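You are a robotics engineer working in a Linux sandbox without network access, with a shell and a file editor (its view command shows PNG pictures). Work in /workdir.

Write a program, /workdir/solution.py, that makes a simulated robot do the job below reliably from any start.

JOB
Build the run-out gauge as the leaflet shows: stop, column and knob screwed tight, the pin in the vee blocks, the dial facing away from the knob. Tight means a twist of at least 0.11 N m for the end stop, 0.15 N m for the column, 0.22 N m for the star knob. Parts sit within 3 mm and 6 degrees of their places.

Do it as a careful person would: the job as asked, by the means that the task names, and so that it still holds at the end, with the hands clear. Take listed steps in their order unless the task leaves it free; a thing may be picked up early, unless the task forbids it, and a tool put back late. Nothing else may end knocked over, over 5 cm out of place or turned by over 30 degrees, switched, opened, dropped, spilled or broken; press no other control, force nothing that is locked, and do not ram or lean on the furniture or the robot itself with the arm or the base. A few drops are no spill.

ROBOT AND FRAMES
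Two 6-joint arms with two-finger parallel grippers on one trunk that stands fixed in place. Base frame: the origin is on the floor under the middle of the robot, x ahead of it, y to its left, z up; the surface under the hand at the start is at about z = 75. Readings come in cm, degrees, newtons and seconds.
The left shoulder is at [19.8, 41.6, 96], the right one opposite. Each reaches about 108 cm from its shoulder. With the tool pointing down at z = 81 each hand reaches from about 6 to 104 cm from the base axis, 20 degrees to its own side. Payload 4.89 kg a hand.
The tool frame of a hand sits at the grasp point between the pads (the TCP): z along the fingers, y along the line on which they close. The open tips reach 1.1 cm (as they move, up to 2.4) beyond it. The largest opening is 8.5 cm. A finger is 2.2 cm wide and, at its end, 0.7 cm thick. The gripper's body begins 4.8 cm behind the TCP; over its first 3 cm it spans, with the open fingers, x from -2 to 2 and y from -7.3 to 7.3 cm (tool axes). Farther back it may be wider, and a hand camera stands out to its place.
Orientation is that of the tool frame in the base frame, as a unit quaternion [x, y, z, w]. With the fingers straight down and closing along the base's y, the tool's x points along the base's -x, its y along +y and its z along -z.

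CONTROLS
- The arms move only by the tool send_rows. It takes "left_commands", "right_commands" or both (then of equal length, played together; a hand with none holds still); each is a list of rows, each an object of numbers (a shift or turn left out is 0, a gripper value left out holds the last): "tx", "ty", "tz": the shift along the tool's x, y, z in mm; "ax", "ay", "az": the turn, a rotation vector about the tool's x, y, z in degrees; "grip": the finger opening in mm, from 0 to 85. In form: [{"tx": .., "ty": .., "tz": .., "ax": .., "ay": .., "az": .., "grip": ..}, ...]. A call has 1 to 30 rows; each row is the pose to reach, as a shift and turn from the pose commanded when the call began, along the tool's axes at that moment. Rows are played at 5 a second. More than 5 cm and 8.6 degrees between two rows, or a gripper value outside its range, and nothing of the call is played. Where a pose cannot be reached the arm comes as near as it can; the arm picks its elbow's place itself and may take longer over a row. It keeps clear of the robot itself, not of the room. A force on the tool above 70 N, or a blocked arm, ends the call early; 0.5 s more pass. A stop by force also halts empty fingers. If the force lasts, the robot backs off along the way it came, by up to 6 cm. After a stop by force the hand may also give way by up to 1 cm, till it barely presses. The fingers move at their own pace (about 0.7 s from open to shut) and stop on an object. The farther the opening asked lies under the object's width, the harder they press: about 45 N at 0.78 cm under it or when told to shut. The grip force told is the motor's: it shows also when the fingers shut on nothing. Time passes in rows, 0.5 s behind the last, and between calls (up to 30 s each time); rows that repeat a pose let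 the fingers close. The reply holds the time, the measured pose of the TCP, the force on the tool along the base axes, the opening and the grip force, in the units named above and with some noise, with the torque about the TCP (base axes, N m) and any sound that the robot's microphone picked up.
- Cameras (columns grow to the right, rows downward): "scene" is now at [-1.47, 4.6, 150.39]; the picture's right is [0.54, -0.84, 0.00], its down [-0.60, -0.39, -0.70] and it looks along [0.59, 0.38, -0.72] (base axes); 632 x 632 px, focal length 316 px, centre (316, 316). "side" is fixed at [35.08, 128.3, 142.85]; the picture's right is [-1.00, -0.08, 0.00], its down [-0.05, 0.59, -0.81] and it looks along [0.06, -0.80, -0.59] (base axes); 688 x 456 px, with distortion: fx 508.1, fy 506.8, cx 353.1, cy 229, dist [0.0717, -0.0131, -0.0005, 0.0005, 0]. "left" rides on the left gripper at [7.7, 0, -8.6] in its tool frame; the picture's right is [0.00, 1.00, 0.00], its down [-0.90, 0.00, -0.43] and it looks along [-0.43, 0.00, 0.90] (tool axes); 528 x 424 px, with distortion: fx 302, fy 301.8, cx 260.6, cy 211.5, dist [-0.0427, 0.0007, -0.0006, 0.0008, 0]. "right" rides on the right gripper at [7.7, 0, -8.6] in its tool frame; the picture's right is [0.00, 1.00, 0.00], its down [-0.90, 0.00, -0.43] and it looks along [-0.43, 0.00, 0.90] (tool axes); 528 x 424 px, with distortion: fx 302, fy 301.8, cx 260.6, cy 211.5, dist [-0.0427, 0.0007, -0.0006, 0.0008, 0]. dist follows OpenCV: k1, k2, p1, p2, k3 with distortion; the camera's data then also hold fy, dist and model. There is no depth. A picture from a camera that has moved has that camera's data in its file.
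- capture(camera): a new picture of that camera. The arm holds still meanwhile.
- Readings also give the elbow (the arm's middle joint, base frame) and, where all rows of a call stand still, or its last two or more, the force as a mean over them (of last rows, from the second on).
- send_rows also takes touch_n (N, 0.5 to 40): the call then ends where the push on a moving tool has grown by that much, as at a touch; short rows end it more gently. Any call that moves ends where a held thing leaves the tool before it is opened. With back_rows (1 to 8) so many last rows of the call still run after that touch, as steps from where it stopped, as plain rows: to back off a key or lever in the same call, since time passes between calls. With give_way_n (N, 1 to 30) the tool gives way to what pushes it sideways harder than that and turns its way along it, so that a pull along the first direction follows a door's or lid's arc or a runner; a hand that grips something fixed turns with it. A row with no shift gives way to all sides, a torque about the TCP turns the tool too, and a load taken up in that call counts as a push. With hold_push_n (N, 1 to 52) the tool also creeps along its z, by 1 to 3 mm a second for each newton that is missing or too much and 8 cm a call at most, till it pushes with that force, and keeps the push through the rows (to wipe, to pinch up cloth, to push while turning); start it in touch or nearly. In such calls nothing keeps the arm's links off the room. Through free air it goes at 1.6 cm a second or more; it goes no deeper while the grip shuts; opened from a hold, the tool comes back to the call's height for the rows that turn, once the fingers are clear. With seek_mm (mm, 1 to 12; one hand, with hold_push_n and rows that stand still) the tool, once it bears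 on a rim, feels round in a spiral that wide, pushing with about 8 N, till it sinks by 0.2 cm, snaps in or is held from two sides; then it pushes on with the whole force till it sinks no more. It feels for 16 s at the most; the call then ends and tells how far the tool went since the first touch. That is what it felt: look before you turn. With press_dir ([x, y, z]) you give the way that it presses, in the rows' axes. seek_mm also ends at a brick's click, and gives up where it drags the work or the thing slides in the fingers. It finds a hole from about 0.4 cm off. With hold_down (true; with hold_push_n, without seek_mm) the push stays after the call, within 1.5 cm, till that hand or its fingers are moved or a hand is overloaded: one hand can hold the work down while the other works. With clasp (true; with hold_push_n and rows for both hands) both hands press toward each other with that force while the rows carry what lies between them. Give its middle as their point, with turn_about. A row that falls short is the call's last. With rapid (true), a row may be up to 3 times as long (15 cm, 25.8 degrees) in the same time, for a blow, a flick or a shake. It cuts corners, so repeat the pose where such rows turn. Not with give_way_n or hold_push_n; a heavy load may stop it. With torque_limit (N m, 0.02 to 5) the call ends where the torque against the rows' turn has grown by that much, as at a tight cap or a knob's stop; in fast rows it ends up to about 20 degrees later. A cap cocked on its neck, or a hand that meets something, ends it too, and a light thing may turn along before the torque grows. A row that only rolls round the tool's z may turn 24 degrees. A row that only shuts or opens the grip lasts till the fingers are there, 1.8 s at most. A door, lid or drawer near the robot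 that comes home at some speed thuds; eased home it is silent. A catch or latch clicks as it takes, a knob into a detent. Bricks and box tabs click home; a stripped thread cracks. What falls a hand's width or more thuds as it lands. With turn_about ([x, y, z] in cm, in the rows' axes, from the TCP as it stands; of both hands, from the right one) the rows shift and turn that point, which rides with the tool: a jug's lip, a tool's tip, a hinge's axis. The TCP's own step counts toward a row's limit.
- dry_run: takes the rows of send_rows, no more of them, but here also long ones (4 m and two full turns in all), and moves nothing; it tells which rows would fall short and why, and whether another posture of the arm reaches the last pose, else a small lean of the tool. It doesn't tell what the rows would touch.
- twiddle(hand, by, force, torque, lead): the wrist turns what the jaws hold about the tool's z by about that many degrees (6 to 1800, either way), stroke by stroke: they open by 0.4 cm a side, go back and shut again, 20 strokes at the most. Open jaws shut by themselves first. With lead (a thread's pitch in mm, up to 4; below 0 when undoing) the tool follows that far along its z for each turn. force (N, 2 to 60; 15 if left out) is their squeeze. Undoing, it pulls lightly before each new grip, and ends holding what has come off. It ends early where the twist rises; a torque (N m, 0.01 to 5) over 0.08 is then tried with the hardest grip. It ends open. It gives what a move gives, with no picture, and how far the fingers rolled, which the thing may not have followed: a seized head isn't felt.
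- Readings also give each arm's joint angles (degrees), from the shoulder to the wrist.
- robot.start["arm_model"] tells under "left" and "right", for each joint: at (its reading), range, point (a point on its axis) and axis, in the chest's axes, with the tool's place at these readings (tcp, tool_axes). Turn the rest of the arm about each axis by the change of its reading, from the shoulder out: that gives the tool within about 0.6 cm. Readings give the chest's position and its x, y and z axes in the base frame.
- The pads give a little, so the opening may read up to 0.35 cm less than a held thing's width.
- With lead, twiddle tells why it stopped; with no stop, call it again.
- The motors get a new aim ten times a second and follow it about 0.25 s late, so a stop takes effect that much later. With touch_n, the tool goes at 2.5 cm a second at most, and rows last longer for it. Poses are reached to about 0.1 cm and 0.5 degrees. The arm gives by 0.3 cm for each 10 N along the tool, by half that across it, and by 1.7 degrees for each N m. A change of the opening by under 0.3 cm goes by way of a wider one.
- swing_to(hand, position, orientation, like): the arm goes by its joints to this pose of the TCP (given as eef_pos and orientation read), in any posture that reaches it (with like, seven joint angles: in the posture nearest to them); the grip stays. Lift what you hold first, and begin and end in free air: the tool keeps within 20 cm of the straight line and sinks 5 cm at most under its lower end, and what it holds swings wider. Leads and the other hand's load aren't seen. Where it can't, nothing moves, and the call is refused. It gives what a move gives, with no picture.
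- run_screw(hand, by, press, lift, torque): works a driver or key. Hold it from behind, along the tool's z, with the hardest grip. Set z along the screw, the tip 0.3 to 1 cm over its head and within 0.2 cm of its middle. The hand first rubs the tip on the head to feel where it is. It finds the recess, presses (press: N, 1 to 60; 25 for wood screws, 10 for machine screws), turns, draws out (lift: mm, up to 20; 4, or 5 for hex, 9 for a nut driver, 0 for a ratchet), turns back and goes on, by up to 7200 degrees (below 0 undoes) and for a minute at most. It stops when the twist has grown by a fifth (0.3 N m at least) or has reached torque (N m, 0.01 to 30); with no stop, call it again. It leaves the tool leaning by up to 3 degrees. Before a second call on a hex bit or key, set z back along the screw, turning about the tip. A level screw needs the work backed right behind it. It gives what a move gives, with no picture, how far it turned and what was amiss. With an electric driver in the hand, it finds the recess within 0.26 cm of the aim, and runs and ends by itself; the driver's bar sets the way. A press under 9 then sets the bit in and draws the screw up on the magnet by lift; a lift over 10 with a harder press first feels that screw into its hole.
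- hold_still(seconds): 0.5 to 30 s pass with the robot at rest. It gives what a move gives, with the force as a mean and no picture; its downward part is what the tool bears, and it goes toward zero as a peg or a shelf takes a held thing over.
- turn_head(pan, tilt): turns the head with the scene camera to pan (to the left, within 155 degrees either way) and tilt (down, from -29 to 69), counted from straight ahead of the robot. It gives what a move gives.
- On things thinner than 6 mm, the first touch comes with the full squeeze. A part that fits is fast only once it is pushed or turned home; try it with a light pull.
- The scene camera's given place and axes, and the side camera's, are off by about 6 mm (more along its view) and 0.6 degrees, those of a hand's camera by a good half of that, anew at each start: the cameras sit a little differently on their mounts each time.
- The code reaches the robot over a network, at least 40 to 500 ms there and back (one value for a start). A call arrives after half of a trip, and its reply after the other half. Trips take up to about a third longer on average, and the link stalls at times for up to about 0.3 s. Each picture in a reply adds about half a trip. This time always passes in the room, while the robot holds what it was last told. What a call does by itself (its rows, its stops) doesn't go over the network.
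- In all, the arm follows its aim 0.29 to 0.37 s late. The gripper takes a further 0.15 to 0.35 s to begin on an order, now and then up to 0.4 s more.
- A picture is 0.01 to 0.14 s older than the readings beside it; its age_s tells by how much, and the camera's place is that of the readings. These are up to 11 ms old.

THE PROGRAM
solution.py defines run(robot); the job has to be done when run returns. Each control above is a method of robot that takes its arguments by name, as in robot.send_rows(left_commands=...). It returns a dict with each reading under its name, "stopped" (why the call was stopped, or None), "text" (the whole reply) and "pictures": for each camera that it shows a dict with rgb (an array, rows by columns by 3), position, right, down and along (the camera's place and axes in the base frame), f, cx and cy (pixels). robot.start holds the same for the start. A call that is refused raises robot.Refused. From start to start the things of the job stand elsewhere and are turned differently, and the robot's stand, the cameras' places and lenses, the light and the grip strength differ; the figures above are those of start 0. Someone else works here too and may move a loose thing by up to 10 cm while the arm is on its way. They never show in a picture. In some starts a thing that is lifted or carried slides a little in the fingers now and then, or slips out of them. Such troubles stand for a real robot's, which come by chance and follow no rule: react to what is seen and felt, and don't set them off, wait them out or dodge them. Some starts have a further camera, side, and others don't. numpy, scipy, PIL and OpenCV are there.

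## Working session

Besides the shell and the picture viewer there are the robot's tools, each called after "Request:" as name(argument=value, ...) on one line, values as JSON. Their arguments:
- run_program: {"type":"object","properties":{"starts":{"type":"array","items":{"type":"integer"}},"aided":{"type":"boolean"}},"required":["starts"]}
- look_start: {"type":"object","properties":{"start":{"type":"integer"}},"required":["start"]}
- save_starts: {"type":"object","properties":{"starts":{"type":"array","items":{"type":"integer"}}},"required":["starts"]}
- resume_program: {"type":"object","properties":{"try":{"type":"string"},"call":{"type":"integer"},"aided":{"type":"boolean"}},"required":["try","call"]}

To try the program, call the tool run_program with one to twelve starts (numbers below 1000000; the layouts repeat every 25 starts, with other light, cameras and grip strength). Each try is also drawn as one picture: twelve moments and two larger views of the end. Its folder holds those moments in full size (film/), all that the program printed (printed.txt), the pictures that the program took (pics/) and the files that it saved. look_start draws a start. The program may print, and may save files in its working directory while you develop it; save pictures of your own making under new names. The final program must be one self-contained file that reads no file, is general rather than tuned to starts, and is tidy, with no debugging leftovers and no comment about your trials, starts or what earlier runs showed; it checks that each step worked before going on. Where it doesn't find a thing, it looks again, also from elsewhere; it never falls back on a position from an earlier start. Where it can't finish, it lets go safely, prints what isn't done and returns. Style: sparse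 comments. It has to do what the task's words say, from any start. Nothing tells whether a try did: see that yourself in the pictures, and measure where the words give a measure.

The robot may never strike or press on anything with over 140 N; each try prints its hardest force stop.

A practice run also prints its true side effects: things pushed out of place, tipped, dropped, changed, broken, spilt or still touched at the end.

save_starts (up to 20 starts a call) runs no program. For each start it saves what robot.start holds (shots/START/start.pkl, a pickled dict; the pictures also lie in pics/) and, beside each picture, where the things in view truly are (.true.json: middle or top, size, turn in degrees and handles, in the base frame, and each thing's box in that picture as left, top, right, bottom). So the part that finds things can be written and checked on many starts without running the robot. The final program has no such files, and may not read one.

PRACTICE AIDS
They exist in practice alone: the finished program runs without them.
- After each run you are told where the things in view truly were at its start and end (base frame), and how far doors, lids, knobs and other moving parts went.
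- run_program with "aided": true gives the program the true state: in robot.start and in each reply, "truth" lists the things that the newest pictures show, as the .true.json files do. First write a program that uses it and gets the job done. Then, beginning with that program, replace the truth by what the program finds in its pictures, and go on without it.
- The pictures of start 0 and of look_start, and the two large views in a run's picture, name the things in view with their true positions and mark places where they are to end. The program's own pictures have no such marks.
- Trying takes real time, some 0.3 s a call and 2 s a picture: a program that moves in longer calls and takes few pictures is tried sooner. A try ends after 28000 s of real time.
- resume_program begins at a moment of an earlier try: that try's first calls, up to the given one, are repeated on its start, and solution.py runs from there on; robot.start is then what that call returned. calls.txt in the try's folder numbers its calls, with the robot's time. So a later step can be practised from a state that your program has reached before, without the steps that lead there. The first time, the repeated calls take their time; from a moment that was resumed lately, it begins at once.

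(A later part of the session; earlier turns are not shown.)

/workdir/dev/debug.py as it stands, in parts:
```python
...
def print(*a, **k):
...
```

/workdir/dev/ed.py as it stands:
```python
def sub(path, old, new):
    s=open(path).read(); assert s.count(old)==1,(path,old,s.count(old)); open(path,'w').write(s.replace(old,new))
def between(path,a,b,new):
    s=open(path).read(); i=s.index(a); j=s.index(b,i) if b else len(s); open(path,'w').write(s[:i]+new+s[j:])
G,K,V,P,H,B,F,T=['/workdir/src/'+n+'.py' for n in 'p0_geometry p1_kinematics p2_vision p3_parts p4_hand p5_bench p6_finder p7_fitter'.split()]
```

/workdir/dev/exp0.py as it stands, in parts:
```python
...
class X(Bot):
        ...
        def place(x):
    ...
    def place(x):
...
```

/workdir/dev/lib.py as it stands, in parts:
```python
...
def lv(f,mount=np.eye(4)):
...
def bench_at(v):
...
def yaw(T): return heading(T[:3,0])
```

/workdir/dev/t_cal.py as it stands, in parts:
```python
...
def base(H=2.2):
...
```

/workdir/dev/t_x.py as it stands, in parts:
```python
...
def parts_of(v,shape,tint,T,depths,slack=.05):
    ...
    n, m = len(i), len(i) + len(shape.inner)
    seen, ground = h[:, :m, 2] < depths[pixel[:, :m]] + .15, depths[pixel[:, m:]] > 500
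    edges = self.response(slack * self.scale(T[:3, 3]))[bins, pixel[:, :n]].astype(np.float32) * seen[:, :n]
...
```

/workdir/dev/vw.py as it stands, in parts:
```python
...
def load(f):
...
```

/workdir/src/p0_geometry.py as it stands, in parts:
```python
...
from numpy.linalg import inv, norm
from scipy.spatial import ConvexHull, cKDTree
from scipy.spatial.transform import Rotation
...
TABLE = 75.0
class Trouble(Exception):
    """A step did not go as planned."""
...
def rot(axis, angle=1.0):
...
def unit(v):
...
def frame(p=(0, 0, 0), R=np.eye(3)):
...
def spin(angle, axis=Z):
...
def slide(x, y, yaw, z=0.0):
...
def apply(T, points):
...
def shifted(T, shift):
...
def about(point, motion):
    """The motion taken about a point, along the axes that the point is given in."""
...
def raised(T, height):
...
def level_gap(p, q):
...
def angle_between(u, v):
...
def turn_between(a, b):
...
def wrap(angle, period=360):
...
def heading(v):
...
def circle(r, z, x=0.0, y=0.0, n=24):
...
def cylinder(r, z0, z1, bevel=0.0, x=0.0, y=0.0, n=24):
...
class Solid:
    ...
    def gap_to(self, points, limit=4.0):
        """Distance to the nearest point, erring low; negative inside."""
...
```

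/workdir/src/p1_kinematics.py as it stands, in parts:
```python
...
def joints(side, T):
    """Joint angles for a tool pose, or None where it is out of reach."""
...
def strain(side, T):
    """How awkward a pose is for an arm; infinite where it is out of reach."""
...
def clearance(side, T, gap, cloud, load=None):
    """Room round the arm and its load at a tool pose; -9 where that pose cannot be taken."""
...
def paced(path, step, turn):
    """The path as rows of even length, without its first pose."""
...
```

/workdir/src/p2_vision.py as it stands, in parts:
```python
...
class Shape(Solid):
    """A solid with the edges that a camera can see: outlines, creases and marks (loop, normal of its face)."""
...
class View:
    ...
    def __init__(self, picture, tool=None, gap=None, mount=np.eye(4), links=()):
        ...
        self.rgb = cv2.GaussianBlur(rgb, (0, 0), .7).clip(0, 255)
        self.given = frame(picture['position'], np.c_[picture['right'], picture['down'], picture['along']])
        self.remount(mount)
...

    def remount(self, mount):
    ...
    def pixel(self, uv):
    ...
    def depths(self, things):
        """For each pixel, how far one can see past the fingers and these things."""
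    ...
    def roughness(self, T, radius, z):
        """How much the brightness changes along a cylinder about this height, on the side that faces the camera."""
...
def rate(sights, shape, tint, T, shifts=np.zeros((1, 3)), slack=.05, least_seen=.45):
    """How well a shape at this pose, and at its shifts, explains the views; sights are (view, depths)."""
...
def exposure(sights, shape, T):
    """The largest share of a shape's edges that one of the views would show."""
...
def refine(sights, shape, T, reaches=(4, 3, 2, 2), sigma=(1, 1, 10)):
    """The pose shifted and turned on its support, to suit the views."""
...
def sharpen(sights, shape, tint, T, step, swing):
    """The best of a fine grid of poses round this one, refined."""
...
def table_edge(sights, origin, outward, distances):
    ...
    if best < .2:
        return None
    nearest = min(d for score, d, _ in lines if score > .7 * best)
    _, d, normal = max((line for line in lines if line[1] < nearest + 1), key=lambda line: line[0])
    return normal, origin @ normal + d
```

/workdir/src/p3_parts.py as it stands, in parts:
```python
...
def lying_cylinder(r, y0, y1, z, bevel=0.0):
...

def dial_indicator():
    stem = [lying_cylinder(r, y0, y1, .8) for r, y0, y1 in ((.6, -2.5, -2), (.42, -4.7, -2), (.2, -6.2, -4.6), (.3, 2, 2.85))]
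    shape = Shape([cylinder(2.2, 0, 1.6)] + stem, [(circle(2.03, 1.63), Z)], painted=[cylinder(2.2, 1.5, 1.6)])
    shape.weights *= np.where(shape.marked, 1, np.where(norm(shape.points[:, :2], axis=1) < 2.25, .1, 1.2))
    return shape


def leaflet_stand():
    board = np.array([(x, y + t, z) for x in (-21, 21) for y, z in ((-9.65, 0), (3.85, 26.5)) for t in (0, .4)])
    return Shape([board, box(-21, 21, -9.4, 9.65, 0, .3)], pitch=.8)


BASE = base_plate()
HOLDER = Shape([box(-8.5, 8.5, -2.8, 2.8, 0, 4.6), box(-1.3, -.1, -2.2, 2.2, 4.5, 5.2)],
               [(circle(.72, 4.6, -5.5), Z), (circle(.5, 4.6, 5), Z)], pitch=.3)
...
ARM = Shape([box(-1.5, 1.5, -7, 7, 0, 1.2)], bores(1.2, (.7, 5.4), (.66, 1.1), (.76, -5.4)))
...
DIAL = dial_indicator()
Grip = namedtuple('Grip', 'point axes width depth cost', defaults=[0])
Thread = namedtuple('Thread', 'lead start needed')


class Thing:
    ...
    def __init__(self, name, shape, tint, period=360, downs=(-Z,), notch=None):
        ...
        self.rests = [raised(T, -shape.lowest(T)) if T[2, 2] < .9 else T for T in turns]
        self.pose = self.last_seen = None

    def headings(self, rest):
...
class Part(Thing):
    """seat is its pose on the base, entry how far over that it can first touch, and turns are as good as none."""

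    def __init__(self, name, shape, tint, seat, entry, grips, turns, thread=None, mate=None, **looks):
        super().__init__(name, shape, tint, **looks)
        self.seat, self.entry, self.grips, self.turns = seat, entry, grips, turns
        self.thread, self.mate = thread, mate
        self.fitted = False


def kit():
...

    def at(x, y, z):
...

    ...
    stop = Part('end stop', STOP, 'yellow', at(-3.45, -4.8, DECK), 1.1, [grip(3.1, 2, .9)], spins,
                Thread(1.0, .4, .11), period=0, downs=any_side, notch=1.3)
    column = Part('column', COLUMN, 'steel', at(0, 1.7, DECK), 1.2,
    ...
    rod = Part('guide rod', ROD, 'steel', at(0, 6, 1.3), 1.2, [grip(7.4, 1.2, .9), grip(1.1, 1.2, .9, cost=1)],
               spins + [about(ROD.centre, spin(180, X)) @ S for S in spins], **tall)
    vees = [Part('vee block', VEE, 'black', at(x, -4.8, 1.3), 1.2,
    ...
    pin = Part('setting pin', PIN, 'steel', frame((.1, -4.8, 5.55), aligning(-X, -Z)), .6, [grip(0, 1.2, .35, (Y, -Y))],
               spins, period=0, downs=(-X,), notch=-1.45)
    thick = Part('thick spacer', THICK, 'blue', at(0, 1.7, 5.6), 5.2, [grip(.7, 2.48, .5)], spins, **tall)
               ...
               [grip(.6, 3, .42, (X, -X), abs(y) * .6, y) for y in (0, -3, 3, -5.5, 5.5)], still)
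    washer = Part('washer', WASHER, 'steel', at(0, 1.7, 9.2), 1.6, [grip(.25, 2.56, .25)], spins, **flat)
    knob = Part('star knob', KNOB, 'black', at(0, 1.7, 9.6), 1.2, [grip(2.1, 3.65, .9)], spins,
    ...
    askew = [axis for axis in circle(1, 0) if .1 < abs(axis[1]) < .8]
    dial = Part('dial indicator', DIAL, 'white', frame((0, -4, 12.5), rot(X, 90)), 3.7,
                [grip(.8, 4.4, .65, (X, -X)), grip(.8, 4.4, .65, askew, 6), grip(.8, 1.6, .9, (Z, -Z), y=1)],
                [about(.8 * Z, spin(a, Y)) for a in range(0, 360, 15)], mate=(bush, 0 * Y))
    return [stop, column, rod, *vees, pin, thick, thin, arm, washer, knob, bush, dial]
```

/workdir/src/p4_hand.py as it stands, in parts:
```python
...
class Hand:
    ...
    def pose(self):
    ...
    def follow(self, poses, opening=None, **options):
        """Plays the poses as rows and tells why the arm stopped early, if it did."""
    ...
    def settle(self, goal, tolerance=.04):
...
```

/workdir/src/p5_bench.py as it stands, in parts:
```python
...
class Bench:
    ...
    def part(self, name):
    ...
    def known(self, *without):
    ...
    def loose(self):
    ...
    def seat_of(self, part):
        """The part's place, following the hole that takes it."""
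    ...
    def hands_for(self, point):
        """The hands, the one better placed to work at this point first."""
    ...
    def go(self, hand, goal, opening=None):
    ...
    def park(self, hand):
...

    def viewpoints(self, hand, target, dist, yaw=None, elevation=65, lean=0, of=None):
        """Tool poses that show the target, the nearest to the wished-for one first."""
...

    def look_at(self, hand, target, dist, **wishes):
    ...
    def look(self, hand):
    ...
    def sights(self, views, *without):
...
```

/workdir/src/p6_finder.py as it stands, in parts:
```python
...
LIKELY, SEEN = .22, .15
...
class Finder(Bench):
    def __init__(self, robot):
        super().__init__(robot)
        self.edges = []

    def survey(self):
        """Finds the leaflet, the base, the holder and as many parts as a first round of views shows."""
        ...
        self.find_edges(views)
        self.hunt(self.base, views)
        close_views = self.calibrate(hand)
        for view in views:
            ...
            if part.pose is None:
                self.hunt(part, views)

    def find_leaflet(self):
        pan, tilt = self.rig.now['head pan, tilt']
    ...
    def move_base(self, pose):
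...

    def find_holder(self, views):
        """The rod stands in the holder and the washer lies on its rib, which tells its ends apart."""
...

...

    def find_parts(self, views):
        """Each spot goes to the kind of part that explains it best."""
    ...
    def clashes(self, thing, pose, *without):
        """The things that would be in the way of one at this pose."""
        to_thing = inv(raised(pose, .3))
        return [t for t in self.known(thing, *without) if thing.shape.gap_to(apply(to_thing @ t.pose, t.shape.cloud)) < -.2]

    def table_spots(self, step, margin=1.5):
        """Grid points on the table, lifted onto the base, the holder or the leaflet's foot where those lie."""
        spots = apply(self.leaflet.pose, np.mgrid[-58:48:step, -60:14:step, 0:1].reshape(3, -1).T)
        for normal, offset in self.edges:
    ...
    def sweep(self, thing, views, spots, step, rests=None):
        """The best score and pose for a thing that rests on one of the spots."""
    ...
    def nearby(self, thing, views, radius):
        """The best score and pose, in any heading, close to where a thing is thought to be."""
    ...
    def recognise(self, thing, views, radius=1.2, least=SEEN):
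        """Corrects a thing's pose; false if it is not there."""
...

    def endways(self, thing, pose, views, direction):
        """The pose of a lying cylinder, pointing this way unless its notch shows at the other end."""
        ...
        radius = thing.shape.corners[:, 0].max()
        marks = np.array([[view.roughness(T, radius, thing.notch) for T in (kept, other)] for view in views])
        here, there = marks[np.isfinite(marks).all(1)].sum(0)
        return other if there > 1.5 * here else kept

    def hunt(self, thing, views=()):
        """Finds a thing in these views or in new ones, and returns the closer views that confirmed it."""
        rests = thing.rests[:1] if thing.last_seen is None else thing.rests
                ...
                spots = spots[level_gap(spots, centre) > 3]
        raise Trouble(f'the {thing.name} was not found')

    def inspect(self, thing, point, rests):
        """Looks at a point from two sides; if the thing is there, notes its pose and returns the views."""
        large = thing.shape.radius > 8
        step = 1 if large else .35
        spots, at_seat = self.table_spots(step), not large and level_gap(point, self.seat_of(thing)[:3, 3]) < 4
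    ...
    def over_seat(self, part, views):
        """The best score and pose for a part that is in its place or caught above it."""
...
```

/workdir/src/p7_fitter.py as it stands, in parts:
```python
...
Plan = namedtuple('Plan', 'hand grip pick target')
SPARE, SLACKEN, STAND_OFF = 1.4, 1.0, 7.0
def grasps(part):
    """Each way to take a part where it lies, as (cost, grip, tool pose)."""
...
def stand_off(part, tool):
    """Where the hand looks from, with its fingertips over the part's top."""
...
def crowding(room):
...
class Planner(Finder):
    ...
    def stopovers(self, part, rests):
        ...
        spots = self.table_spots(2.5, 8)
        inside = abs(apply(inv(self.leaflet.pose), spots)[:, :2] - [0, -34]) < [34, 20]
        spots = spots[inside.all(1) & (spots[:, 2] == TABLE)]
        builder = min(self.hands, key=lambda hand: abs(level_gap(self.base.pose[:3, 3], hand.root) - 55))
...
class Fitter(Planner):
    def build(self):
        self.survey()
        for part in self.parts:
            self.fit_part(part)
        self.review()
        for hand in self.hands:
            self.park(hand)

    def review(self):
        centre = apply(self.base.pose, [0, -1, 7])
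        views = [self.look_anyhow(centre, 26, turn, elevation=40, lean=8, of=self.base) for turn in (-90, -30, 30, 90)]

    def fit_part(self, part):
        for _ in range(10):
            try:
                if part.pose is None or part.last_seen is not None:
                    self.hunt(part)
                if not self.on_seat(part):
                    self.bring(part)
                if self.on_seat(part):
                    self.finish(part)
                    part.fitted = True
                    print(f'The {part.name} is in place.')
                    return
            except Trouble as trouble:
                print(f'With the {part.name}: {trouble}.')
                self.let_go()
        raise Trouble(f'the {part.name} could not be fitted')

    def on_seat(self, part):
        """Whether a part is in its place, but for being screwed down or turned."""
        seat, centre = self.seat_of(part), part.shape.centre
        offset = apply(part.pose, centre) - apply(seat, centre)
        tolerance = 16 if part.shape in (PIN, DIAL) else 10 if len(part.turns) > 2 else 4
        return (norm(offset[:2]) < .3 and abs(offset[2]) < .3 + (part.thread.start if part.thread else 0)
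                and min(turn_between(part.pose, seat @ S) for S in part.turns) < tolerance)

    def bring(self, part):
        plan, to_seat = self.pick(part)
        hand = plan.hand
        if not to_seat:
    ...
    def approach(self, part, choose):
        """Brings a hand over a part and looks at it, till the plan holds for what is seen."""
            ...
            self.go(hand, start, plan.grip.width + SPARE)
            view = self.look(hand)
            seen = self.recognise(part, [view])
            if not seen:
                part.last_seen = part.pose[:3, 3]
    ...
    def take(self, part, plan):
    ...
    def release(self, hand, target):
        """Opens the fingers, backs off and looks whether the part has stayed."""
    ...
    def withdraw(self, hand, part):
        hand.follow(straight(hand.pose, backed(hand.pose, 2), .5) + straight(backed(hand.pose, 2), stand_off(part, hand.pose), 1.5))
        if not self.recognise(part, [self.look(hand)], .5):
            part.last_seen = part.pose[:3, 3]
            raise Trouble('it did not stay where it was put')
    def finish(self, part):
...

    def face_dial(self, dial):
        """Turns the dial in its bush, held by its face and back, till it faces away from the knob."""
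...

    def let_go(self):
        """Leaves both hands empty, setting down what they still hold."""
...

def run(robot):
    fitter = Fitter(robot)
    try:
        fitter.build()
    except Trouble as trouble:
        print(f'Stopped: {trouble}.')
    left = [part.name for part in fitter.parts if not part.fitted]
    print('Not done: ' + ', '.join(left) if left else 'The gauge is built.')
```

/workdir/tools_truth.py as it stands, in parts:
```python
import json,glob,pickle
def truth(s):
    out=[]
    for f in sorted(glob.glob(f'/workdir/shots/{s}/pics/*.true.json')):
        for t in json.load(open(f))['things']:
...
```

```bash
cd /workdir && cp -r src /tmp/src_014 && cat > /tmp/e1.py <<'EOF'
exec(open('/workdir/dev/ed.py').read())
between(P,'def dial_indicator():','def leaflet_stand','''def dial_indicator():
    stem = [lying_cylinder(r, y0, y1, .8) for r, y0, y1 in ((.6, -2.4, -2), (.42, -4.7, -2), (.2, -6.2, -4.6), (.3, 2, 2.9))]
    body = cylinder(2.05, 0, 1.25)
    shape = Shape([body, cylinder(2.2, 1.2, 1.6)] + stem, [(circle(2.03, 1.63), Z)], painted=[body])
    shape.weights *= np.where(norm(shape.points[:, :2], axis=1) > 2.25, 1.5, np.where(shape.marked, .8, .4))
    shape.centre, shape.radius = .8 * Z, 6.3
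    return shape


''')
sub(P,"""dial = Part('dial indicator', DIAL, 'white', frame((0, -4, 12.5), rot(X, 90)), 3.7,""","""dial = Part('dial indicator', DIAL, 'steel', frame((0, -4, 12.4), rot(X, 90)), 3.8,""")
sub(P,"""[about(.8 * Z, spin(a, Y)) for a in range(0, 360, 15)], mate=(bush, 0 * Y))""","""[about(DIAL.centre, spin(a, Y)) for a in range(0, 360, 15)], mate=(bush, 0 * Y), downs=(-Z, Z), notch=1.2)""")
sub(V,"seen, ground = h[:, :m, 2] < depths[pixel[:, :m]] + .15, depths[pixel[:, m:]] > 500","seen, ground = h[:, :m, 2] < depths[pixel[:, :m]] + .15, (depths[pixel[:, m:]] > 500) & (T[2, 3] < TABLE + 5)")
sub(F,"np.mgrid[-58:48:step, -60:14:step, 0:1]","np.mgrid[-58:60:step, -60:14:step, 0:1]")
EOF
python3 /tmp/e1.py && cat > dev/t_dial2.py <<'EOF'
exec(open('/workdir/dev/lib.py').read())
def dpose(t):
    if t['tilt']>80: return slide(*t['centre'][:2],t['yaw'],75)@frame([0,1.65,0])
    return slide(*t['centre'][:2],t['yaw'],t['foot_top_z'][0])@frame((0,.8,6.2),rot(X,90))
def cases(pat='014'):
    for d in sorted(glob.glob(f'runs/{pat}_start*')):
        for x in sorted(glob.glob(d+'/v*.pkl'))[:125]:
            D=pickle.load(open(x,'rb')); t=[t for t in D[5] or [] if 'dial' in t['name']]
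            if t and (t[0]['tilt']<5 or 85<t[0]['tilt']<95): yield x,D,t[0]
if __name__=='__main__':
  for x,D,t in cases():
    if t['tilt']>5: continue
    v=lv(x); f=bench_at(v); p=f.part('dial indicator'); T=dpose(t); T[2,3]+=f.base.pose[2,3]-75
    if norm(v.eye-T[:3,3])>30: continue
    s=f.sights([v],p); ex=exposure(s,DIAL,T)
    c=apply(T,DIAL.centre); P=refine(s,DIAL,T,sigma=(.2,.2,5)); R=about(apply(P,DIAL.centre),spin(180))@P
    print(x[9:20],'held' if v.held else '    ','ex %.2f'%ex,'view az %4.0f el %2.0f'%(wrap(heading(v.eye-c)-heading(T[:3,2])),90-angle_between(unit(v.eye-c),Z)),'score %.2f rev %.2f'%tuple(rate(s,DIAL,'steel',Q,least_seen=.15)[0] for Q in (P,R)),(apply(P,DIAL.centre)-c)[:2],'%.1f'%wrap(yaw(P)-yaw(T)),'rough %.3f %.3f'%tuple(v.roughness(Q,2.2,1.2) for Q in (P,R)))
EOF
python3 dev/t_dial2.py
```

```text
start0/v072 held ex 0.91 view az    2 el -6 score 0.28 rev 0.16 [ 0.03 -0.08] -2.7 rough nan nan
start0/v073      ex 0.78 view az   -2 el 15 score 0.52 rev 0.34 [-0.06 -0.28] 2.9 rough 0.000 0.001
start0/v074      ex 1.00 view az  -76 el 68 score 0.53 rev 0.40 [-0.02 -0.06] 0.6 rough 0.156 0.016
start0/v075 held ex 0.88 view az  -89 el 57 score 0.39 rev 0.15 [ 0.07 -0.01] 0.9 rough nan nan
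start0/v076      ex 1.00 view az  -89 el 68 score 0.51 rev 0.30 [-0.02 -0.08] 0.0 rough 0.177 0.010
start0/v077      ex 1.00 view az  -87 el 68 score 0.49 rev 0.30 [-0.01 -0.07] 0.4 rough 0.188 0.010
start0/v078      ex 1.00 view az  -89 el 68 score 0.65 rev 0.43 [ 0.03 -0.08] 0.2 rough 0.157 0.027
start0/v079      ex 0.77 view az  -49 el 23 score 0.48 rev 0.28 [0.02 0.01] 0.1 rough 0.045 0.002
start0/v080      ex 0.67 view az    3 el 22 score 0.59 rev 0.34 [-0.09 -0.09] -1.5 rough 0.001 0.000
start0/v081      ex 0.78 view az   56 el 24 score 0.43 rev 0.27 [ 0.05 -0.15] -0.5 rough 0.063 0.010
start0/v082      ex 0.69 view az  115 el 27 score 0.45 rev 0.37 [ 0.12 -0.2 ] 1.3 rough 0.176 0.003
start1/v058 held ex 0.75 view az   -9 el 78 score 0.66 rev 0.49 [-0.02  0.  ] 0.0 rough nan nan
start1/v059      ex 0.86 view az   -4 el 67 score 0.60 rev 0.53 [-0.01 -0.02] -0.6 rough 0.085 0.008
start1/v060      ex 0.81 view az  132 el 68 score 0.54 rev 0.51 [ 0.   -0.06] 0.6 rough 0.152 0.021
start1/v061      ex 1.00 view az   96 el 68 score 0.59 rev 0.43 [-0.   -0.07] -0.2 rough 0.138 0.018
start1/v062      ex 1.00 view az   93 el 68 score 0.57 rev 0.44 [-0.01 -0.05] 0.0 rough 0.159 0.028
start1/v063      ex 0.69 view az   94 el 25 score 0.29 rev 0.39 [0.07 0.09] 1.2 rough 0.166 0.008
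start1/v064      ex 0.61 view az  141 el 40 score 0.52 rev 0.46 [-0.02 -0.05] 1.2 rough 0.132 0.003
start1/v065      ex 0.61 view az -127 el 40 score 0.48 rev 0.39 [-0.03 -0.05] -1.1 rough 0.178 0.005
start1/v066      ex 0.84 view az  -66 el 23 score 0.39 rev 0.28 [-0.05 -0.1 ] -0.1 rough 0.093 0.018
start2/v113 held ex 0.92 view az    0 el -7 score 0.39 rev 0.43 [0.   0.01] 4.0 rough nan nan
start2/v114      ex 0.78 view az   -0 el 15 score 0.55 rev 0.36 [-0.01  0.  ] -0.8 rough 0.000 0.000
start2/v115      ex 0.81 view az   -5 el 61 score 0.52 rev 0.36 [-0.03  0.01] 0.2 rough 0.086 0.008
start2/v116      ex 0.73 view az  -91 el 59 score 0.48 rev 0.35 [ 0.06 -0.01] -0.5 rough 0.171 0.010
start2/v117      ex 0.78 view az  -50 el 54 score 0.57 rev 0.45 [ 0.02 -0.03] -1.0 rough 0.055 0.006
start2/v118      ex 0.88 view az  -60 el 62 score 0.46 rev 0.29 [-0.01 -0.05] -0.1 rough 0.098 0.007
start2/v119      ex 0.83 view az  -37 el 62 score 0.60 rev 0.42 [-0.06  0.01] 0.1 rough 0.059 0.009
start2/v120      ex 0.59 view az -114 el 45 score 0.44 rev 0.39 [-0.05  0.13] -1.2 rough 0.156 0.009
start2/v121      ex 0.78 view az  -96 el 60 score 0.47 rev 0.46 [0.04 0.03] -0.8 rough 0.192 0.019
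start2/v122      ex 0.61 view az -103 el 45 score 0.45 rev 0.42 [-0.07  0.12] -0.7 rough 0.162 0.009
start2/v123      ex 0.70 view az -142 el 60 score 0.49 rev 0.41 [ 0.09 -0.06] -0.4 rough 0.299 0.011
start2/v124      ex 1.00 view az  -58 el 81 score 0.58 rev 0.44 [0.06 0.04] -0.1 rough 0.248 0.019
start2/v125      ex 1.00 view az  -85 el 67 score 0.43 rev 0.22 [ 0.13 -0.01] 0.2 rough 0.263 0.027
start3/v069 held ex 0.77 view az   -2 el 79 score 0.61 rev 0.46 [-0.04  0.01] -0.1 rough nan nan
start3/v070      ex 0.86 view az   -0 el 69 score 0.61 rev 0.40 [-0.   -0.02] 0.5 rough 0.149 0.009
start3/v071      ex 1.00 view az   92 el 68 score 0.55 rev 0.41 [-0.02 -0.03] -0.2 rough 0.160 0.031
start3/v072      ex 0.88 view az   91 el 67 score 0.51 rev 0.37 [0.04 0.03] -0.1 rough 0.214 0.028
start3/v073      ex 0.81 view az  -87 el 25 score 0.42 rev 0.27 [ 0.09 -0.03] 0.5 rough 0.172 0.012
start3/v074      ex 0.75 view az  -32 el 22 score 0.52 rev 0.33 [0.03 0.05] 1.3 rough 0.014 0.001
start3/v075      ex 0.72 view az   20 el 22 score 0.58 rev 0.34 [0.06 0.04] 0.0 rough 0.003 0.000
start3/v076      ex 0.78 view az   73 el 24 score 0.49 rev 0.32 [0.04 0.09] -0.1 rough 0.140 0.011
start6/v068 held ex 0.92 view az   -0 el -11 score 0.26 rev 0.21 [-0.03  0.01] 6.3 rough nan nan
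start6/v069      ex 0.78 view az    1 el 13 score 0.39 rev 0.27 [-0.25  0.27] -6.5 rough 0.000 0.000
start6/v070      ex 0.81 view az  -10 el 63 score 0.56 rev 0.35 [-0.02  0.06] 0.3 rough 0.134 0.011
start6/v071 held ex 0.89 view az    1 el 50 score 0.53 rev 0.42 [-0.06  0.09] 0.9 rough nan nan
start6/v072      ex 0.81 view az    0 el 64 score 0.60 rev 0.36 [-0.04  0.11] 0.0 rough 0.127 0.010
start6/v073      ex 0.80 view az  -87 el 24 score 0.41 rev 0.25 [-0.31 -0.22] 0.5 rough 0.147 0.007
start6/v074      ex 0.75 view az  -20 el 27 score 0.48 rev 0.24 [-0.05  0.28] 1.8 rough 0.016 0.024
start6/v075      ex 0.77 view az   50 el 27 score 0.53 rev 0.28 [-0.22  0.03] -1.3 rough 0.104 0.017
start6/v076      ex 0.70 view az  113 el 22 score 0.34 rev 0.28 [-0.11 -0.14] 1.2 rough 0.174 0.003
```

```bash
cd /workdir && cat > /tmp/e2.py <<'EOF'
exec(open('/workdir/dev/ed.py').read())
# parts
sub(P,"Thread = namedtuple('Thread', 'lead start needed')","Thread = namedtuple('Thread', 'lead start needed')\nNotch = namedtuple('Notch', 'height faint', defaults=[0])")
sub(P,"notch=1.3)","notch=Notch(1.3))"); sub(P,"notch=-1.45)","notch=Notch(-1.45))"); sub(P,"notch=1.2)","\n                notch=Notch(1.2, .03))")
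sub(P,"downs=(-Z, Z), \n","downs=(-Z, Z),\n")
sub(P,"        self.pose = self.last_seen = None\n","        self.pose = self.last_seen = None\n")
sub(P,'''    """seat is its pose on the base, entry how far over that it can first touch, and turns are as good as none."""

    def __init__(self, name, shape, tint, seat, entry, grips, turns, thread=None, mate=None, **looks):''','''    """seat is its pose on the base, entry how far over that it can first touch, and turns are as good as none.

    mate is the part and the hole that take it, and home its pose in the parts holder.
    """

    def __init__(self, name, shape, tint, seat, entry, grips, turns, thread=None, mate=None, home=None, **looks):''')
sub(P,"self.thread, self.mate = thread, mate","self.thread, self.mate, self.home = thread, mate, home")
sub(P,"for S in spins], **tall)","for S in spins], home=at(-5.5, 0, .4), **tall)")
sub(P,"spins, **flat)","spins,\n                  home=at(-.7, 0, 5.2), **flat)")
# finder
sub(F,"        self.edges = []\n","        self.edges, self.patch = [], None\n")
sub(F,"        self.hunt(self.base, views)\n","        if not self.hunt(self.base, views):\n            raise Trouble('the base was not found')\n")
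sub(F,"                self.hunt(part, views)\n","                self.hunt(part, views)\n        self.patch = Delaunay([thing.pose[:2, 3] for thing in self.known()])\n")
sub(G,"ConvexHull, cKDTree","ConvexHull, Delaunay, cKDTree")
between(F,"    def find_holder(self, views):","    def find_parts",'''    def find_holder(self, views=()):
        """The rod stands in the holder and the washer lies on its rib, which tells its ends apart."""
        views = self.hunt(self.holder, views)
        if not views:
            raise Trouble('the parts holder was not found')
        parts = [part for part in self.loose() if part.home is not None]

        def evidence(H):
            self.holder.pose = H
            sights = self.sights(views)
            poses = [sharpen(sights, part.shape, part.tint, H @ part.home, .4, 0) for part in parts]
            return np.array([rate(sights, part.shape, part.tint, T)[0] for part, T in zip(parts, poses)])

        ends = self.holder.pose, refine(self.sights(views, self.holder), HOLDER, self.holder.pose @ spin(180))
        for part, score in zip(parts, evidence(max(ends, key=lambda H: evidence(H).sum()))):
            if score > SEEN or (part.pose is None and part.last_seen is None):
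                part.pose, part.last_seen = self.holder.pose @ part.home, None

''')
between(F,"        to_thing = inv(raised(pose, .3))","    def table_spots",'''        def overlap(other):
            T = inv(raised(pose, .3)) @ other.pose
            return -min(thing.shape.gap_to(apply(T, other.shape.cloud)), other.shape.gap_to(apply(inv(T), thing.shape.cloud)))

        return [other for other in self.known(thing, *without) if overlap(other) > .2]

''')
sub(F,"    def endways(self",'''    def confirm(self, part, views):
        """The exact pose of a part that is thought to be on its seat, or None if it is not there."""
        sights, centre = self.sights(views, part), apply(part.pose, part.shape.centre)
        poses = [about(centre, spin(a)) @ part.pose for a in (range(-30, 31, 6) if part.period in (60, 360) else [0])]
        pose = max(poses, key=lambda T: rate(sights, part.shape, part.tint, T, slack=.15)[0])
        pose = refine(sights, part.shape, pose, sigma=(.1, .1, 5))
        if rate(sights, part.shape, part.tint, pose, least_seen=.15)[0] < SEEN:
            return None
        return self.endways(part, pose, views, pose[:3, 2]) if part.shape is DIAL else pose

    def endways(self''')
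sub(F,"view.roughness(T, radius, thing.notch)","view.roughness(T, radius, thing.notch.height)")
sub(F,"if there > 1.5 * here else kept","if there > 1.5 * here + thing.notch.faint else kept")
sub(F,'''"""Finds a thing in these views or in new ones, and returns the closer views that confirmed it."""''','''"""Looks for a thing in these views and in new ones. Returns the closer views that confirmed it, if any."""''')
sub(F,"        raise Trouble(f'the {thing.name} was not found')\n\n    def inspect","""        return None

    def recover(self, part):
        \"\"\"Looks for a part that is not where it was thought to be.\"\"\"
        if part.home is not None and level_gap(part.last_seen, self.holder.pose[:3, 3]) < 10:
            self.holder.last_seen = self.holder.pose[:3, 3]
            self.find_holder()
            if part.last_seen is None:
                return True
        return bool(self.hunt(part))

    def inspect""")
sub(F,"        large = thing.shape.radius > 8\n","        large = thing.shape.radius > 8\n")
# fitter
sub(T,'''        inside = abs(apply(inv(self.leaflet.pose), spots)[:, :2] - [0, -34]) < [34, 20]
        spots = spots[inside.all(1) & (spots[:, 2] == TABLE)]''','''        spots = spots[(self.patch.find_simplex(spots[:, :2]) >= 0) & (spots[:, 2] == TABLE)]''')
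between(T,"    def build(self):","    def on_seat",'''    def build(self):
        self.survey()
        for _ in range(len(self.parts) + 8):
            part = next((part for part in self.parts if not part.fitted), None)
            # The arm closes the way to all that lies under it.
            if (part is None or part.shape is ARM) and not self.review():
                continue
            if part is None:
                return
            self.fit_part(part)

    def review(self):
        """Looks at the gauge from all sides. A part that is not as it should be counts as not fitted."""
        centre = apply(self.base.pose, [0, -1, 6])
        hand = next(hand for hand in self.hands_for(centre) if hand.calibrated)
        views = [self.look_at(hand, centre, 24, yaw=heading(centre - hand.root) + turn, elevation=45, lean=8, of=self.base)
                 for turn in (-90, -30, 30, 90)]
        views = [view for view in views if view]
        self.move_base(refine(self.sights(views, self.base), BASE, self.base.pose))
        faulty = []
        for part in self.parts:
            if part.fitted and exposure(self.sights(views, part), part.shape, part.pose) > .4:
                pose = self.confirm(part, views)
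                if pose is None:
                    part.last_seen = part.pose[:3, 3]
                elif part.shape in (ARM, DIAL):
                    part.pose = pose
                if pose is None or (part.shape is DIAL and self.dial_error(part)[2] > 1.3):
                    faulty.append(part)
        for part in faulty:
            print(f'The {part.name} needs another go.')
            part.fitted = False
        return not faulty

    def fit_part(self, part):
        for _ in range(10):
            try:
                if (part.pose is None or part.last_seen is not None) and not self.recover(part):
                    break
                if not self.on_seat(part):
                    self.bring(part)
                if self.on_seat(part):
                    self.finish(part)
                    part.fitted = True
                    print(f'The {part.name} is in place.')
                    return
            except Trouble as trouble:
                print(f'With the {part.name}: {trouble}.')
                self.let_go()
        raise Trouble(f'the {part.name} could not be ' + ('fitted' if part.pose is not None and part.last_seen is None else 'found'))

''')
sub(T,'''            view = self.look(hand)
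            seen = self.recognise(part, [view])
            if not seen:''','''            views = [self.look(hand)]
            if self.on_seat(part):
                pose = self.confirm(part, views)
                seen, part.pose = pose is not None, part.pose if pose is None else pose
            else:
                seen = self.recognise(part, views)
            if not seen:''')
sub(T,"        if not self.recognise(part, [self.look(hand)], .5):\n","""        views = [self.look(hand)]
        if not (self.confirm(part, views) is not None if self.on_seat(part) else self.recognise(part, views, .5)):
""")
between(T,"    def face_dial(self, dial):","    def let_go",'''    def dial_error(self, dial):
        """The turn and the shift that would put the dial right, and how large they are against what is let pass."""
        seat = self.base.pose @ dial.seat
        turn = wrap(heading(seat[:3, 2]) - heading(dial.pose[:3, 2]))
        shift = (apply(seat, DIAL.centre) - apply(dial.pose, DIAL.centre)) * [1, 1, 0]
        return turn, shift, max(abs(turn) / 2.5, norm(shift) / .14)

    def face_dial(self, dial):
        """Turns the dial in its bush, held by its face and back, till it faces away from the knob over the pin."""
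        def stroke(dial):
            (turn, shift, _), stem = self.dial_error(dial), apply(dial.pose, DIAL.centre)
            cloud, options = self.cloud(dial), []
            for hand, (cost, grip, pick), share in product(self.hands, list(grasps(dial)), (1, .5, .25)):
                if grip is dial.grips[2] and np.isfinite(strain(hand.side, pick)):
                    moves = [shifted(about(stem, spin(k * turn)), k * shift) for k in np.linspace(0, share, 13)]
                    poses = [move @ pick for move in moves[::2]]
                    cost += max(strain(hand.side, T) for T in poses) + 2 * hand.parked + 2 / share
                    if np.isfinite(cost) and abs(np.diff([joints(hand.side, T)[5] for T in poses])).max() < 90:
                        poses += [stand_off(dial, pick), stand_off(dial, poses[-1])]
                        cost += crowding(min(clearance(hand.side, T, grip.width + SPARE, cloud) for T in poses))
                        options.append((cost, Plan(hand, grip, pick, moves[-1] @ dial.pose), moves))
            cost, *choice = min(options, key=lambda o: o[0], default=[np.inf])
            if np.isinf(cost):
                raise Trouble('it cannot be turned')
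            return choice

        for _ in range(6):
            if self.dial_error(dial)[2] < 1:
                return
            plan, moves = self.approach(dial, stroke)
            self.take(dial, plan)
            hand = plan.hand
            poses = [move @ hand.pose for move in moves]
            stopped = hand.follow(paced(poses, 1, 4))
            if stopped:
                raise Trouble(stopped)
            hand.settle(shifted(poses[-1], (plan.target - poses[-1] @ hand.grasp)[:3, 3] * [1, 1, 0]), .05)
            self.release(hand, plan.target)
        raise Trouble('it does not face away from the knob')

''')
between(T,"def run(robot):",None,'''def run(robot):
    fitter = Fitter(robot)
    for step in (fitter.build, fitter.let_go, fitter.park_both):
        try:
            step()
        except Trouble as trouble:
            print(f'Stopped: {trouble}.')
    left = [part.name for part in fitter.parts if not part.fitted]
    print('Not done: ' + ', '.join(left) if left else 'The gauge is built.')
''')
sub(B,"    def viewpoints(",'''    def park_both(self):
        for hand in self.hands:
            self.park(hand)

    def viewpoints(''')
EOF
python3 /tmp/e2.py && cat > dev/t_conf.py <<'EOF'
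# scores of parts at their seats: present (true) and absent (false)
exec(open('/workdir/dev/lib.py').read())
from collections import defaultdict
R=defaultdict(lambda:([],[]))
def sc(f,p,views):
    sights, centre = f.sights(views, p), apply(p.pose, p.shape.centre)
    poses = [about(centre, spin(a)) @ p.pose for a in (range(-30, 31, 6) if p.period in (60, 360) else [0])]
    pose = max(poses, key=lambda T: rate(sights, p.shape, p.tint, T, slack=.15)[0])
    pose = refine(sights, p.shape, pose, sigma=(.1, .1, 5))
    return rate(sights, p.shape, p.tint, pose, least_seen=.15)[0],pose
if __name__=='__main__':
  for d in [d for a in sys.argv[1:] for d in sorted(glob.glob(f'runs/{a}'))]:
    for x in sorted(glob.glob(d+'/v*.pkl'))[14:116]:
        D=pickle.load(open(x,'rb')); B=D[4][0][1]
        if B is None or norm(np.array(D[0]['position'])-B[:3,3])>33 or D[8] or (D[3]==np.eye(4)).all(): continue
        v=lv(x); f=bench_at(v); nxt=next((p for p in f.parts if not p.fitted),None)
        for p in f.parts:
            if not(p.fitted or p is nxt): continue
            seat=f.seat_of(p); c=apply(seat,p.shape.centre)
            there=[t for t in v.truth if t['name'].endswith(p.name) and norm(np.subtract(t['centre'],c))<(2.1 if p.shape is DIAL else .9)]
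            if p.shape is DIAL and (there or p.fitted): continue
            if p.fitted and not there: continue
            p.pose=raised(seat,there[0]['centre'][2]-c[2]) if there and p.thread and there[0]['centre'][2]-c[2]>.3 else seat
            ex=exposure(f.sights([v],p),p.shape,p.pose)
            if ex>.4: R[p.name][0 if there else 1].append((round(float(sc(f,p,[v])[0]),2),x[14:15]+x[17:20],round(float(ex),1)))
  for n,(a,b) in R.items():
    a.sort(); b.sort(reverse=True)
    print(n,len(a),'low',a[:4],'med',a[len(a)//2][0] if a else '','| absent',len(b),b[:3])
EOF
time python3 dev/t_conf.py '014_start[012346]'
```

```text
end stop 123 low [(0.01, '0078', 0.6), (0.04, '3070', 0.7), (0.18, '1059', 1.0), (0.22, '0041', 1.0)] med 0.65 | absent 3 [(0.0, '6029', 0.5), (0.0, '4034', 1.0), (0.0, '1019', 1.0)]
column 88 low [(0.07, '2079', 0.8), (0.1, '0060', 0.8), (0.1, '4062', 0.8), (0.11, '2088', 0.8)] med 0.44 | absent 0 []
guide rod 73 low [(0.06, '4062', 0.8), (0.09, '6057', 0.9), (0.1, '2065', 0.4), (0.11, '2095', 0.5)] med 0.56 | absent 0 []
vee block 126 low [(0.0, '6057', 0.5), (0.01, '1047', 0.5), (0.02, '0060', 0.5), (0.03, '1047', 0.5)] med 0.31 | absent 1 [(0.04, '3038', 0.5)]
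setting pin 67 low [(0.0, '0060', 1.0), (0.01, '1047', 1.0), (0.01, '2079', 1.0), (0.01, '2088', 1.0)] med 0.4 | absent 0 []
thick spacer 33 low [(0.0, '0060', 0.4), (0.0, '1047', 0.4), (0.0, '2079', 0.5), (0.0, '2088', 0.5)] med 0.53 | absent 0 []
thin spacer 14 low [(0.0, '0060', 0.8), (0.0, '1047', 0.8), (0.0, '2079', 0.8), (0.0, '2088', 0.8)] med 0.0 | absent 0 []
gauge arm 74 low [(0.05, '6069', 0.6), (0.11, '6072', 0.6), (0.16, '6070', 0.6), (0.23, '4081', 0.5)] med 0.62 | absent 0 []
washer 45 low [(0.05, '6063', 0.9), (0.06, '2115', 0.5), (0.06, '6069', 0.6), (0.07, '4076', 0.6)] med 0.19 | absent 0 []
star knob 54 low [(0.01, '6069', 1.0), (0.22, '3076', 1.0), (0.24, '6074', 0.7), (0.25, '0073', 1.0)] med 0.46 | absent 0 []
stem bush 49 low [(0.0, '4087', 1.0), (0.01, '1060', 1.0), (0.01, '3070', 1.0), (0.01, '6070', 1.0)] med 0.25 | absent 0 []
dial indicator 0 low [] med  | absent 3 [(0.09, '4076', 0.6), (0.03, '4077', 0.8), (0.02, '4078', 0.8)]
real	2m32.223s
user	2m31.887s
sys	0m1.204s
```

```bash
cd /workdir && cat > dev/t_y.py <<'EOF'
exec(open('/workdir/dev/t_conf.py').read().split("if __name__")[0])
for s in (0,1,3,4,6):
    vs=[lv(x) for x in sorted(glob.glob(f'runs/014_start{s}/v*.pkl'))[-4:]]; f=bench_at(vs[-1]); B=f.base.pose
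    d=f.part('dial indicator'); d.pose=raised(d.pose,-.1)
    f.move_base(refine(f.sights(vs,f.base),BASE,B)); out=[]
    for p in f.parts:
        score,P=sc(f,p,vs); out.append('%s %.1f/%.2f'%(p.name.split()[-1],exposure(f.sights(vs,p),p.shape,p.pose),score))
    print(s,(inv(B)@f.base.pose)[:2,3],' '.join(out))
    P=f.confirm(d,vs); A=f.confirm(f.part('gauge arm'),vs)
    if P is not None: d.pose=P; t=[t for t in vs[0].truth if 'dial' in t['name']][0]; print('   dial',f.dial_error(d),'true',t['centre'],t['yaw'],apply(P,DIAL.centre),yaw(P),'arm',wrap(yaw(A)-yaw(B)))
# absent: the view taken with the part still in the hand
for s in (0,1,3,4,6):
    out=[]
    for x in sorted(glob.glob(f'runs/014_start{s}/v*.pkl')):
        D=pickle.load(open(x,'rb'))
        if not D[8]: continue
        v=lv(x); f=bench_at(v); p=next(p for p in f.parts if not p.fitted)
        if level_gap(p.pose[:3,3],f.seat_of(p)[:3,3])>2: continue
        import copy; q=copy.copy(p); q.fitted=True; f.parts.append(q); p.pose=f.seat_of(p)
        out.append('%s %.1f/%.2f'%(p.name.split()[-1],exposure(f.sights([v],p),p.shape,p.pose),sc(f,p,[v])[0]))
    print(s,'absent',' '.join(out))
EOF
python3 dev/t_y.py
```

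```text
0 [ 0.03 -0.03] stop 1.0/0.55 column 0.6/0.48 rod 0.7/0.41 block 0.4/0.20 block 0.6/0.20 pin 0.6/0.40 spacer 0.4/0.59 spacer 0.2/0.05 arm 0.7/0.56 washer 0.6/0.15 knob 1.0/0.28 bush 0.5/0.34 indicator 0.8/0.29
   dial (np.float64(-179.9713661194218), array([0.06, 0.18, 0.  ]), np.float64(71.98854644776871)) true [50.2, 46.4, 85.7] -115.0 [50.27 46.3  87.52] -114.7918585086821 arm -1.8535573790816215
1 [ 0.03 -0.03] stop 1.0/0.62 column 0.6/0.38 rod 0.7/0.47 block 0.5/0.28 block 0.6/0.34 pin 0.7/0.51 spacer 0.5/0.57 spacer 0.2/0.11 arm 0.7/0.62 washer 0.6/0.15 knob 1.0/0.37 bush 0.6/0.42 indicator 0.8/0.36
   dial (np.float64(179.56928144599158), array([0.04, 0.36, 0.  ]), np.float64(71.82771257839663)) true [35.3, 36.2, 85.7] 65.0 [35.31 36.11 87.45] 65.5967549528939 arm 3.1983951963209165
3 [-0.01  0.02] stop 1.0/0.63 column 0.6/0.43 rod 0.7/0.50 block 0.5/0.35 block 0.6/0.34 pin 0.8/0.59 spacer 0.5/0.49 spacer 0.2/0.11 arm 0.7/0.66 washer 0.6/0.32 knob 1.0/0.32 bush 0.6/0.42 indicator 0.7/0.32
   dial (np.float64(179.66200978146833), array([ 0.15, -0.11,  0.  ]), np.float64(71.86480391258733)) true [81.1, 1.0, 85.7] -53.0 [81.14  1.02 87.43] -52.69887071188726 arm 1.291560101801565
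4 [ 0. -0.] stop 1.0/0.65 column 0.6/0.38 rod 0.7/0.53 block 0.5/0.31 block 0.6/0.30 pin 0.7/0.51 spacer 0.5/0.60 spacer 0.2/0.19 arm 0.7/0.63 washer 0.6/0.13 knob 1.0/0.35 bush 0.6/0.19 indicator 0.8/0.12
6 [ 0.   -0.03] stop 1.0/0.59 column 0.6/0.34 rod 0.7/0.33 block 0.5/0.22 block 0.6/0.22 pin 0.9/0.38 spacer 0.5/0.43 spacer 0.2/0.07 arm 0.7/0.34 washer 0.6/0.19 knob 1.0/0.20 bush 0.6/0.27 indicator 0.8/0.35
   dial (np.float64(0.6297464005204176), array([0.19, 0.21, 0.  ]), np.float64(2.003301040614717)) true [66.9, -5.9, 85.7] -142.0 [66.92 -5.83 87.56] -141.8005677840617 arm 3.0346896487699837
0 absent stop 0.4/0.00 column 0.4/0.00 rod 0.5/0.05 block 0.3/0.20 block 0.5/0.24 pin 0.2/0.01 spacer 0.8/0.06 spacer 0.9/0.04 arm 0.2/0.00 washer 0.8/0.03 knob 0.7/0.02 bush 0.8/0.04 indicator 0.7/0.16 indicator 0.4/0.01
1 absent stop 0.3/0.00 column 0.5/0.12 rod 0.4/0.08 block 0.6/0.34 block 0.4/0.52 pin 0.2/0.01 spacer 0.8/0.03 spacer 0.8/0.04 arm 0.2/0.00 washer 0.8/0.02 knob 0.7/0.09 bush 0.7/0.02 indicator 0.3/0.05
3 absent stop 0.6/0.00 column 0.5/0.00 rod 0.5/0.04 block 0.6/0.33 block 0.4/0.36 pin 0.3/0.01 spacer 0.8/0.03 spacer 0.8/0.04 arm 0.2/0.00 washer 0.8/0.03 knob 0.7/0.06 bush 0.8/0.00 indicator 0.3/0.04
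4 absent stop 0.4/0.01 column 0.5/0.02 rod 0.4/0.05 block 0.5/0.30 block 0.4/0.43 pin 0.2/0.00 spacer 0.8/0.04 spacer 0.8/0.04 arm 0.2/0.01 washer 0.8/0.02 knob 0.6/0.23 bush 0.7/0.00 indicator 0.5/0.08 indicator 0.6/0.06 indicator 0.7/0.05
6 absent stop 0.4/0.00 column 0.6/0.04 rod 0.4/0.06 block 0.5/0.29 block 0.4/0.25 pin 0.5/0.00 spacer 0.8/0.03 spacer 0.8/0.04 arm 0.2/0.00 washer 0.8/0.01 knob 0.7/0.06 bush 0.7/0.00 indicator 0.6/0.03 indicator 0.7/0.01
```

```bash
cd /workdir && cat > /tmp/e3.py <<'EOF'
exec(open('/workdir/dev/ed.py').read())
sub(F,"def confirm(self, part, views):","def confirm(self, part, views, least=SEEN):")
sub(F,"least_seen=.15)[0] < SEEN:\n            return None","least_seen=.15)[0] < (LIKELY if part.shape is DIAL else least):\n            return None")
sub(T,"pose = self.confirm(part, views)\n                if pose is None:","pose = self.confirm(part, views, SEEN / 2)\n                if pose is None:")
EOF
python3 /tmp/e3.py; cat > dev/t_y.py <<'EOF'
exec(open('/workdir/dev/t_conf.py').read().split("if __name__")[0])
# over_seat on an empty base
for s in (0,1,2,3,4,5,6):
    last=lv(sorted(glob.glob(f'runs/014_start{s}/v*.pkl'))[16]); f=bench_at(last)
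    vs=[lv(f'runs/014_start{s}/v{n:03d}.pkl') for n in range(9,17)]
    vs=[v for v in vs if norm(v.eye-f.base.pose[:3,3])<27]
    m=lv(sorted(glob.glob(f'runs/014_start{s}/v*.pkl'))[20])
    for v in vs: v.remount(inv(m.given)@m.pose)
    print(s,len(vs),' '.join('%s %s'%(p.name.split()[-1],np.array([f.over_seat(p,vs[k:k+2])[0] for k in (0,2,4)])) for p in f.parts[:6]))
# dial on the table: survey and stand-off views
exec(open('/workdir/dev/t_dial2.py').read().split("if __name__")[0].split('\n',1)[1])
for s,ns in ((4,(74,)),(4,(82,)),(4,(80,81)),(4,(79,)),(2,(112,)),(0,(70,)),(1,(57,)),(3,(68,)),(6,(67,)),(5,(25,26)),(5,(3,))):
    vs=[lv(f'runs/014_start{s}/v{n:03d}.pkl') for n in ns]; f=bench_at(vs[0]); p=f.part('dial indicator')
    t=[t for t in vs[0].truth if 'dial' in t['name']]
    if not t: continue
    T=dpose(t[0])
    if f.base.pose is None: continue
    sp=f.table_spots(.35); t0=time.time(); sc_,P=f.sweep(p,vs,sp[level_gap(sp,T[:3,3])<5],.35,p.rests); t1=time.time()-t0
    p.pose=T@spin(170); s2,Q=f.nearby(p,vs,1.2)
    print(s,ns,'sweep %.2f'%sc_,(P-T)[:3,3],'%.1f'%turn_between(P,T),'%.1fs'%t1,'nearby %.2f'%s2,(Q-T)[:3,3],'%.1f'%turn_between(Q,T))
EOF
python3 dev/t_y.py
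```

```text
0 2 stop [0. 0. 0.] column [0.02 0.   0.  ] rod [0. 0. 0.] block [0.01 0.   0.  ] block [0.04 0.   0.  ] pin [0.05 0.   0.  ]
1 8 stop [0.   0.01 0.  ] column [0.01 0.02 0.02] rod [0.08 0.08 0.08] block [0.07 0.15 0.18] block [0.21 0.09 0.26] pin [0.04 0.04 0.03]
2 8 stop [0.01 0.   0.01] column [0.01 0.02 0.03] rod [0.05 0.06 0.13] block [0.29 0.03 0.23] block [0.   0.02 0.02] pin [0.1  0.01 0.08]
3 8 stop [0. 0. 0.] column [0.02 0.03 0.03] rod [0.03 0.03 0.09] block [0.06 0.06 0.05] block [0.2  0.2  0.28] pin [0.16 0.1  0.  ]Traceback (most recent call last):
  File "/workdir/dev/t_y.py", line 6, in <module>
    vs=[v for v in vs if norm(v.eye-f.base.pose[:3,3])<27]
                                    ~~~~~~~~~~~^^^^^^
TypeError: 'NoneType' object is not subscriptable
```

```bash
cd /workdir && for n in "vee block" "setting pin" "washer" "stem bush" "guide rod" "star knob" "column" "thin spacer"; do echo -n "$n: "; grep -h "nearby $n r 0.5" runs/01[234]*/log.txt | sed -e 's/.*score [0-9.]* \([0-9.]*\).*/\1/' | sort -n | tr '\n' ' '; echo; done
python3 - <<'EOF'
s=open('/workdir/dev/t_y.py').read()
a=s.index('# over_seat'); b=s.index('# dial on')
open('/workdir/dev/t_y.py','w').write(s[:a]+s[b:])
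EOF
python3 dev/t_y.py
```

```text
vee block: 0.35 0.35 0.35 0.35 0.36 0.37 0.40 0.54 0.58 0.58 0.58 0.63 
setting pin: 0.45 0.47 0.52 0.59 0.60 0.72 
washer: 0.68 0.69 0.70 0.72 0.75 0.76 
stem bush: 0.67 0.67 0.69 0.69 0.70 0.75 
guide rod: 0.57 0.58 0.60 0.61 0.65 0.71 
star knob: 0.55 0.56 0.56 0.57 0.58 0.61 0.67 
column:                      0.46 0.50 0.52 0.52 0.52 0.55 0.55 0.57 0.59 
thin spacer: 0.70 0.72 0.73 0.74 0.74 0.75 
4 (74,) sweep 0.43 [-0.11 -0.03  0.  ] 0.0 3.3s nearby 0.43 [-0.11 -0.03  0.  ] 0.0
4 (82,) sweep 0.48 [-0.05 -0.05  0.  ] 0.5 3.3s nearby 0.54 [-0.06 -0.04  0.  ] 125.9
4 (80, 81) sweep 0.51 [-0.05  0.01  0.  ] 0.2 3.4s nearby 0.51 [-0.05  0.02  0.  ] 119.9
4 (79,) sweep 0.40 [-0.07  0.04  1.6 ] 180.0 2.6s nearby 0.38 [-0.1   0.05  0.  ] 109.9
2 (112,) sweep 0.44 [-0.04  0.05  0.  ] 1.4 2.4s nearby 0.43 [-0.04 -0.01  0.  ] 0.1
0 (70,) sweep 0.45 [ 0.11 -0.06  0.  ] 0.4 2.0s nearby 0.44 [ 0.11 -0.06  0.  ] 0.1
1 (57,) sweep 0.49 [ 0.03 -0.07  0.  ] 0.2 2.5s nearby 0.49 [ 0.03 -0.07  0.  ] 0.2
3 (68,) sweep 0.47 [0.04 0.07 0.  ] 0.4 1.8s nearby 0.47 [0.05 0.07 0.  ] 0.4
6 (67,) sweep 0.54 [0.03 0.12 0.  ] 1.7 1.7s nearby 0.54 [0.03 0.11 0.  ] 1.8
5 (25, 26) sweep 0.42 [-0.03  0.04  0.  ] 2.5 3.9s nearby 0.42 [-0.03  0.04  0.  ] 2.5
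```

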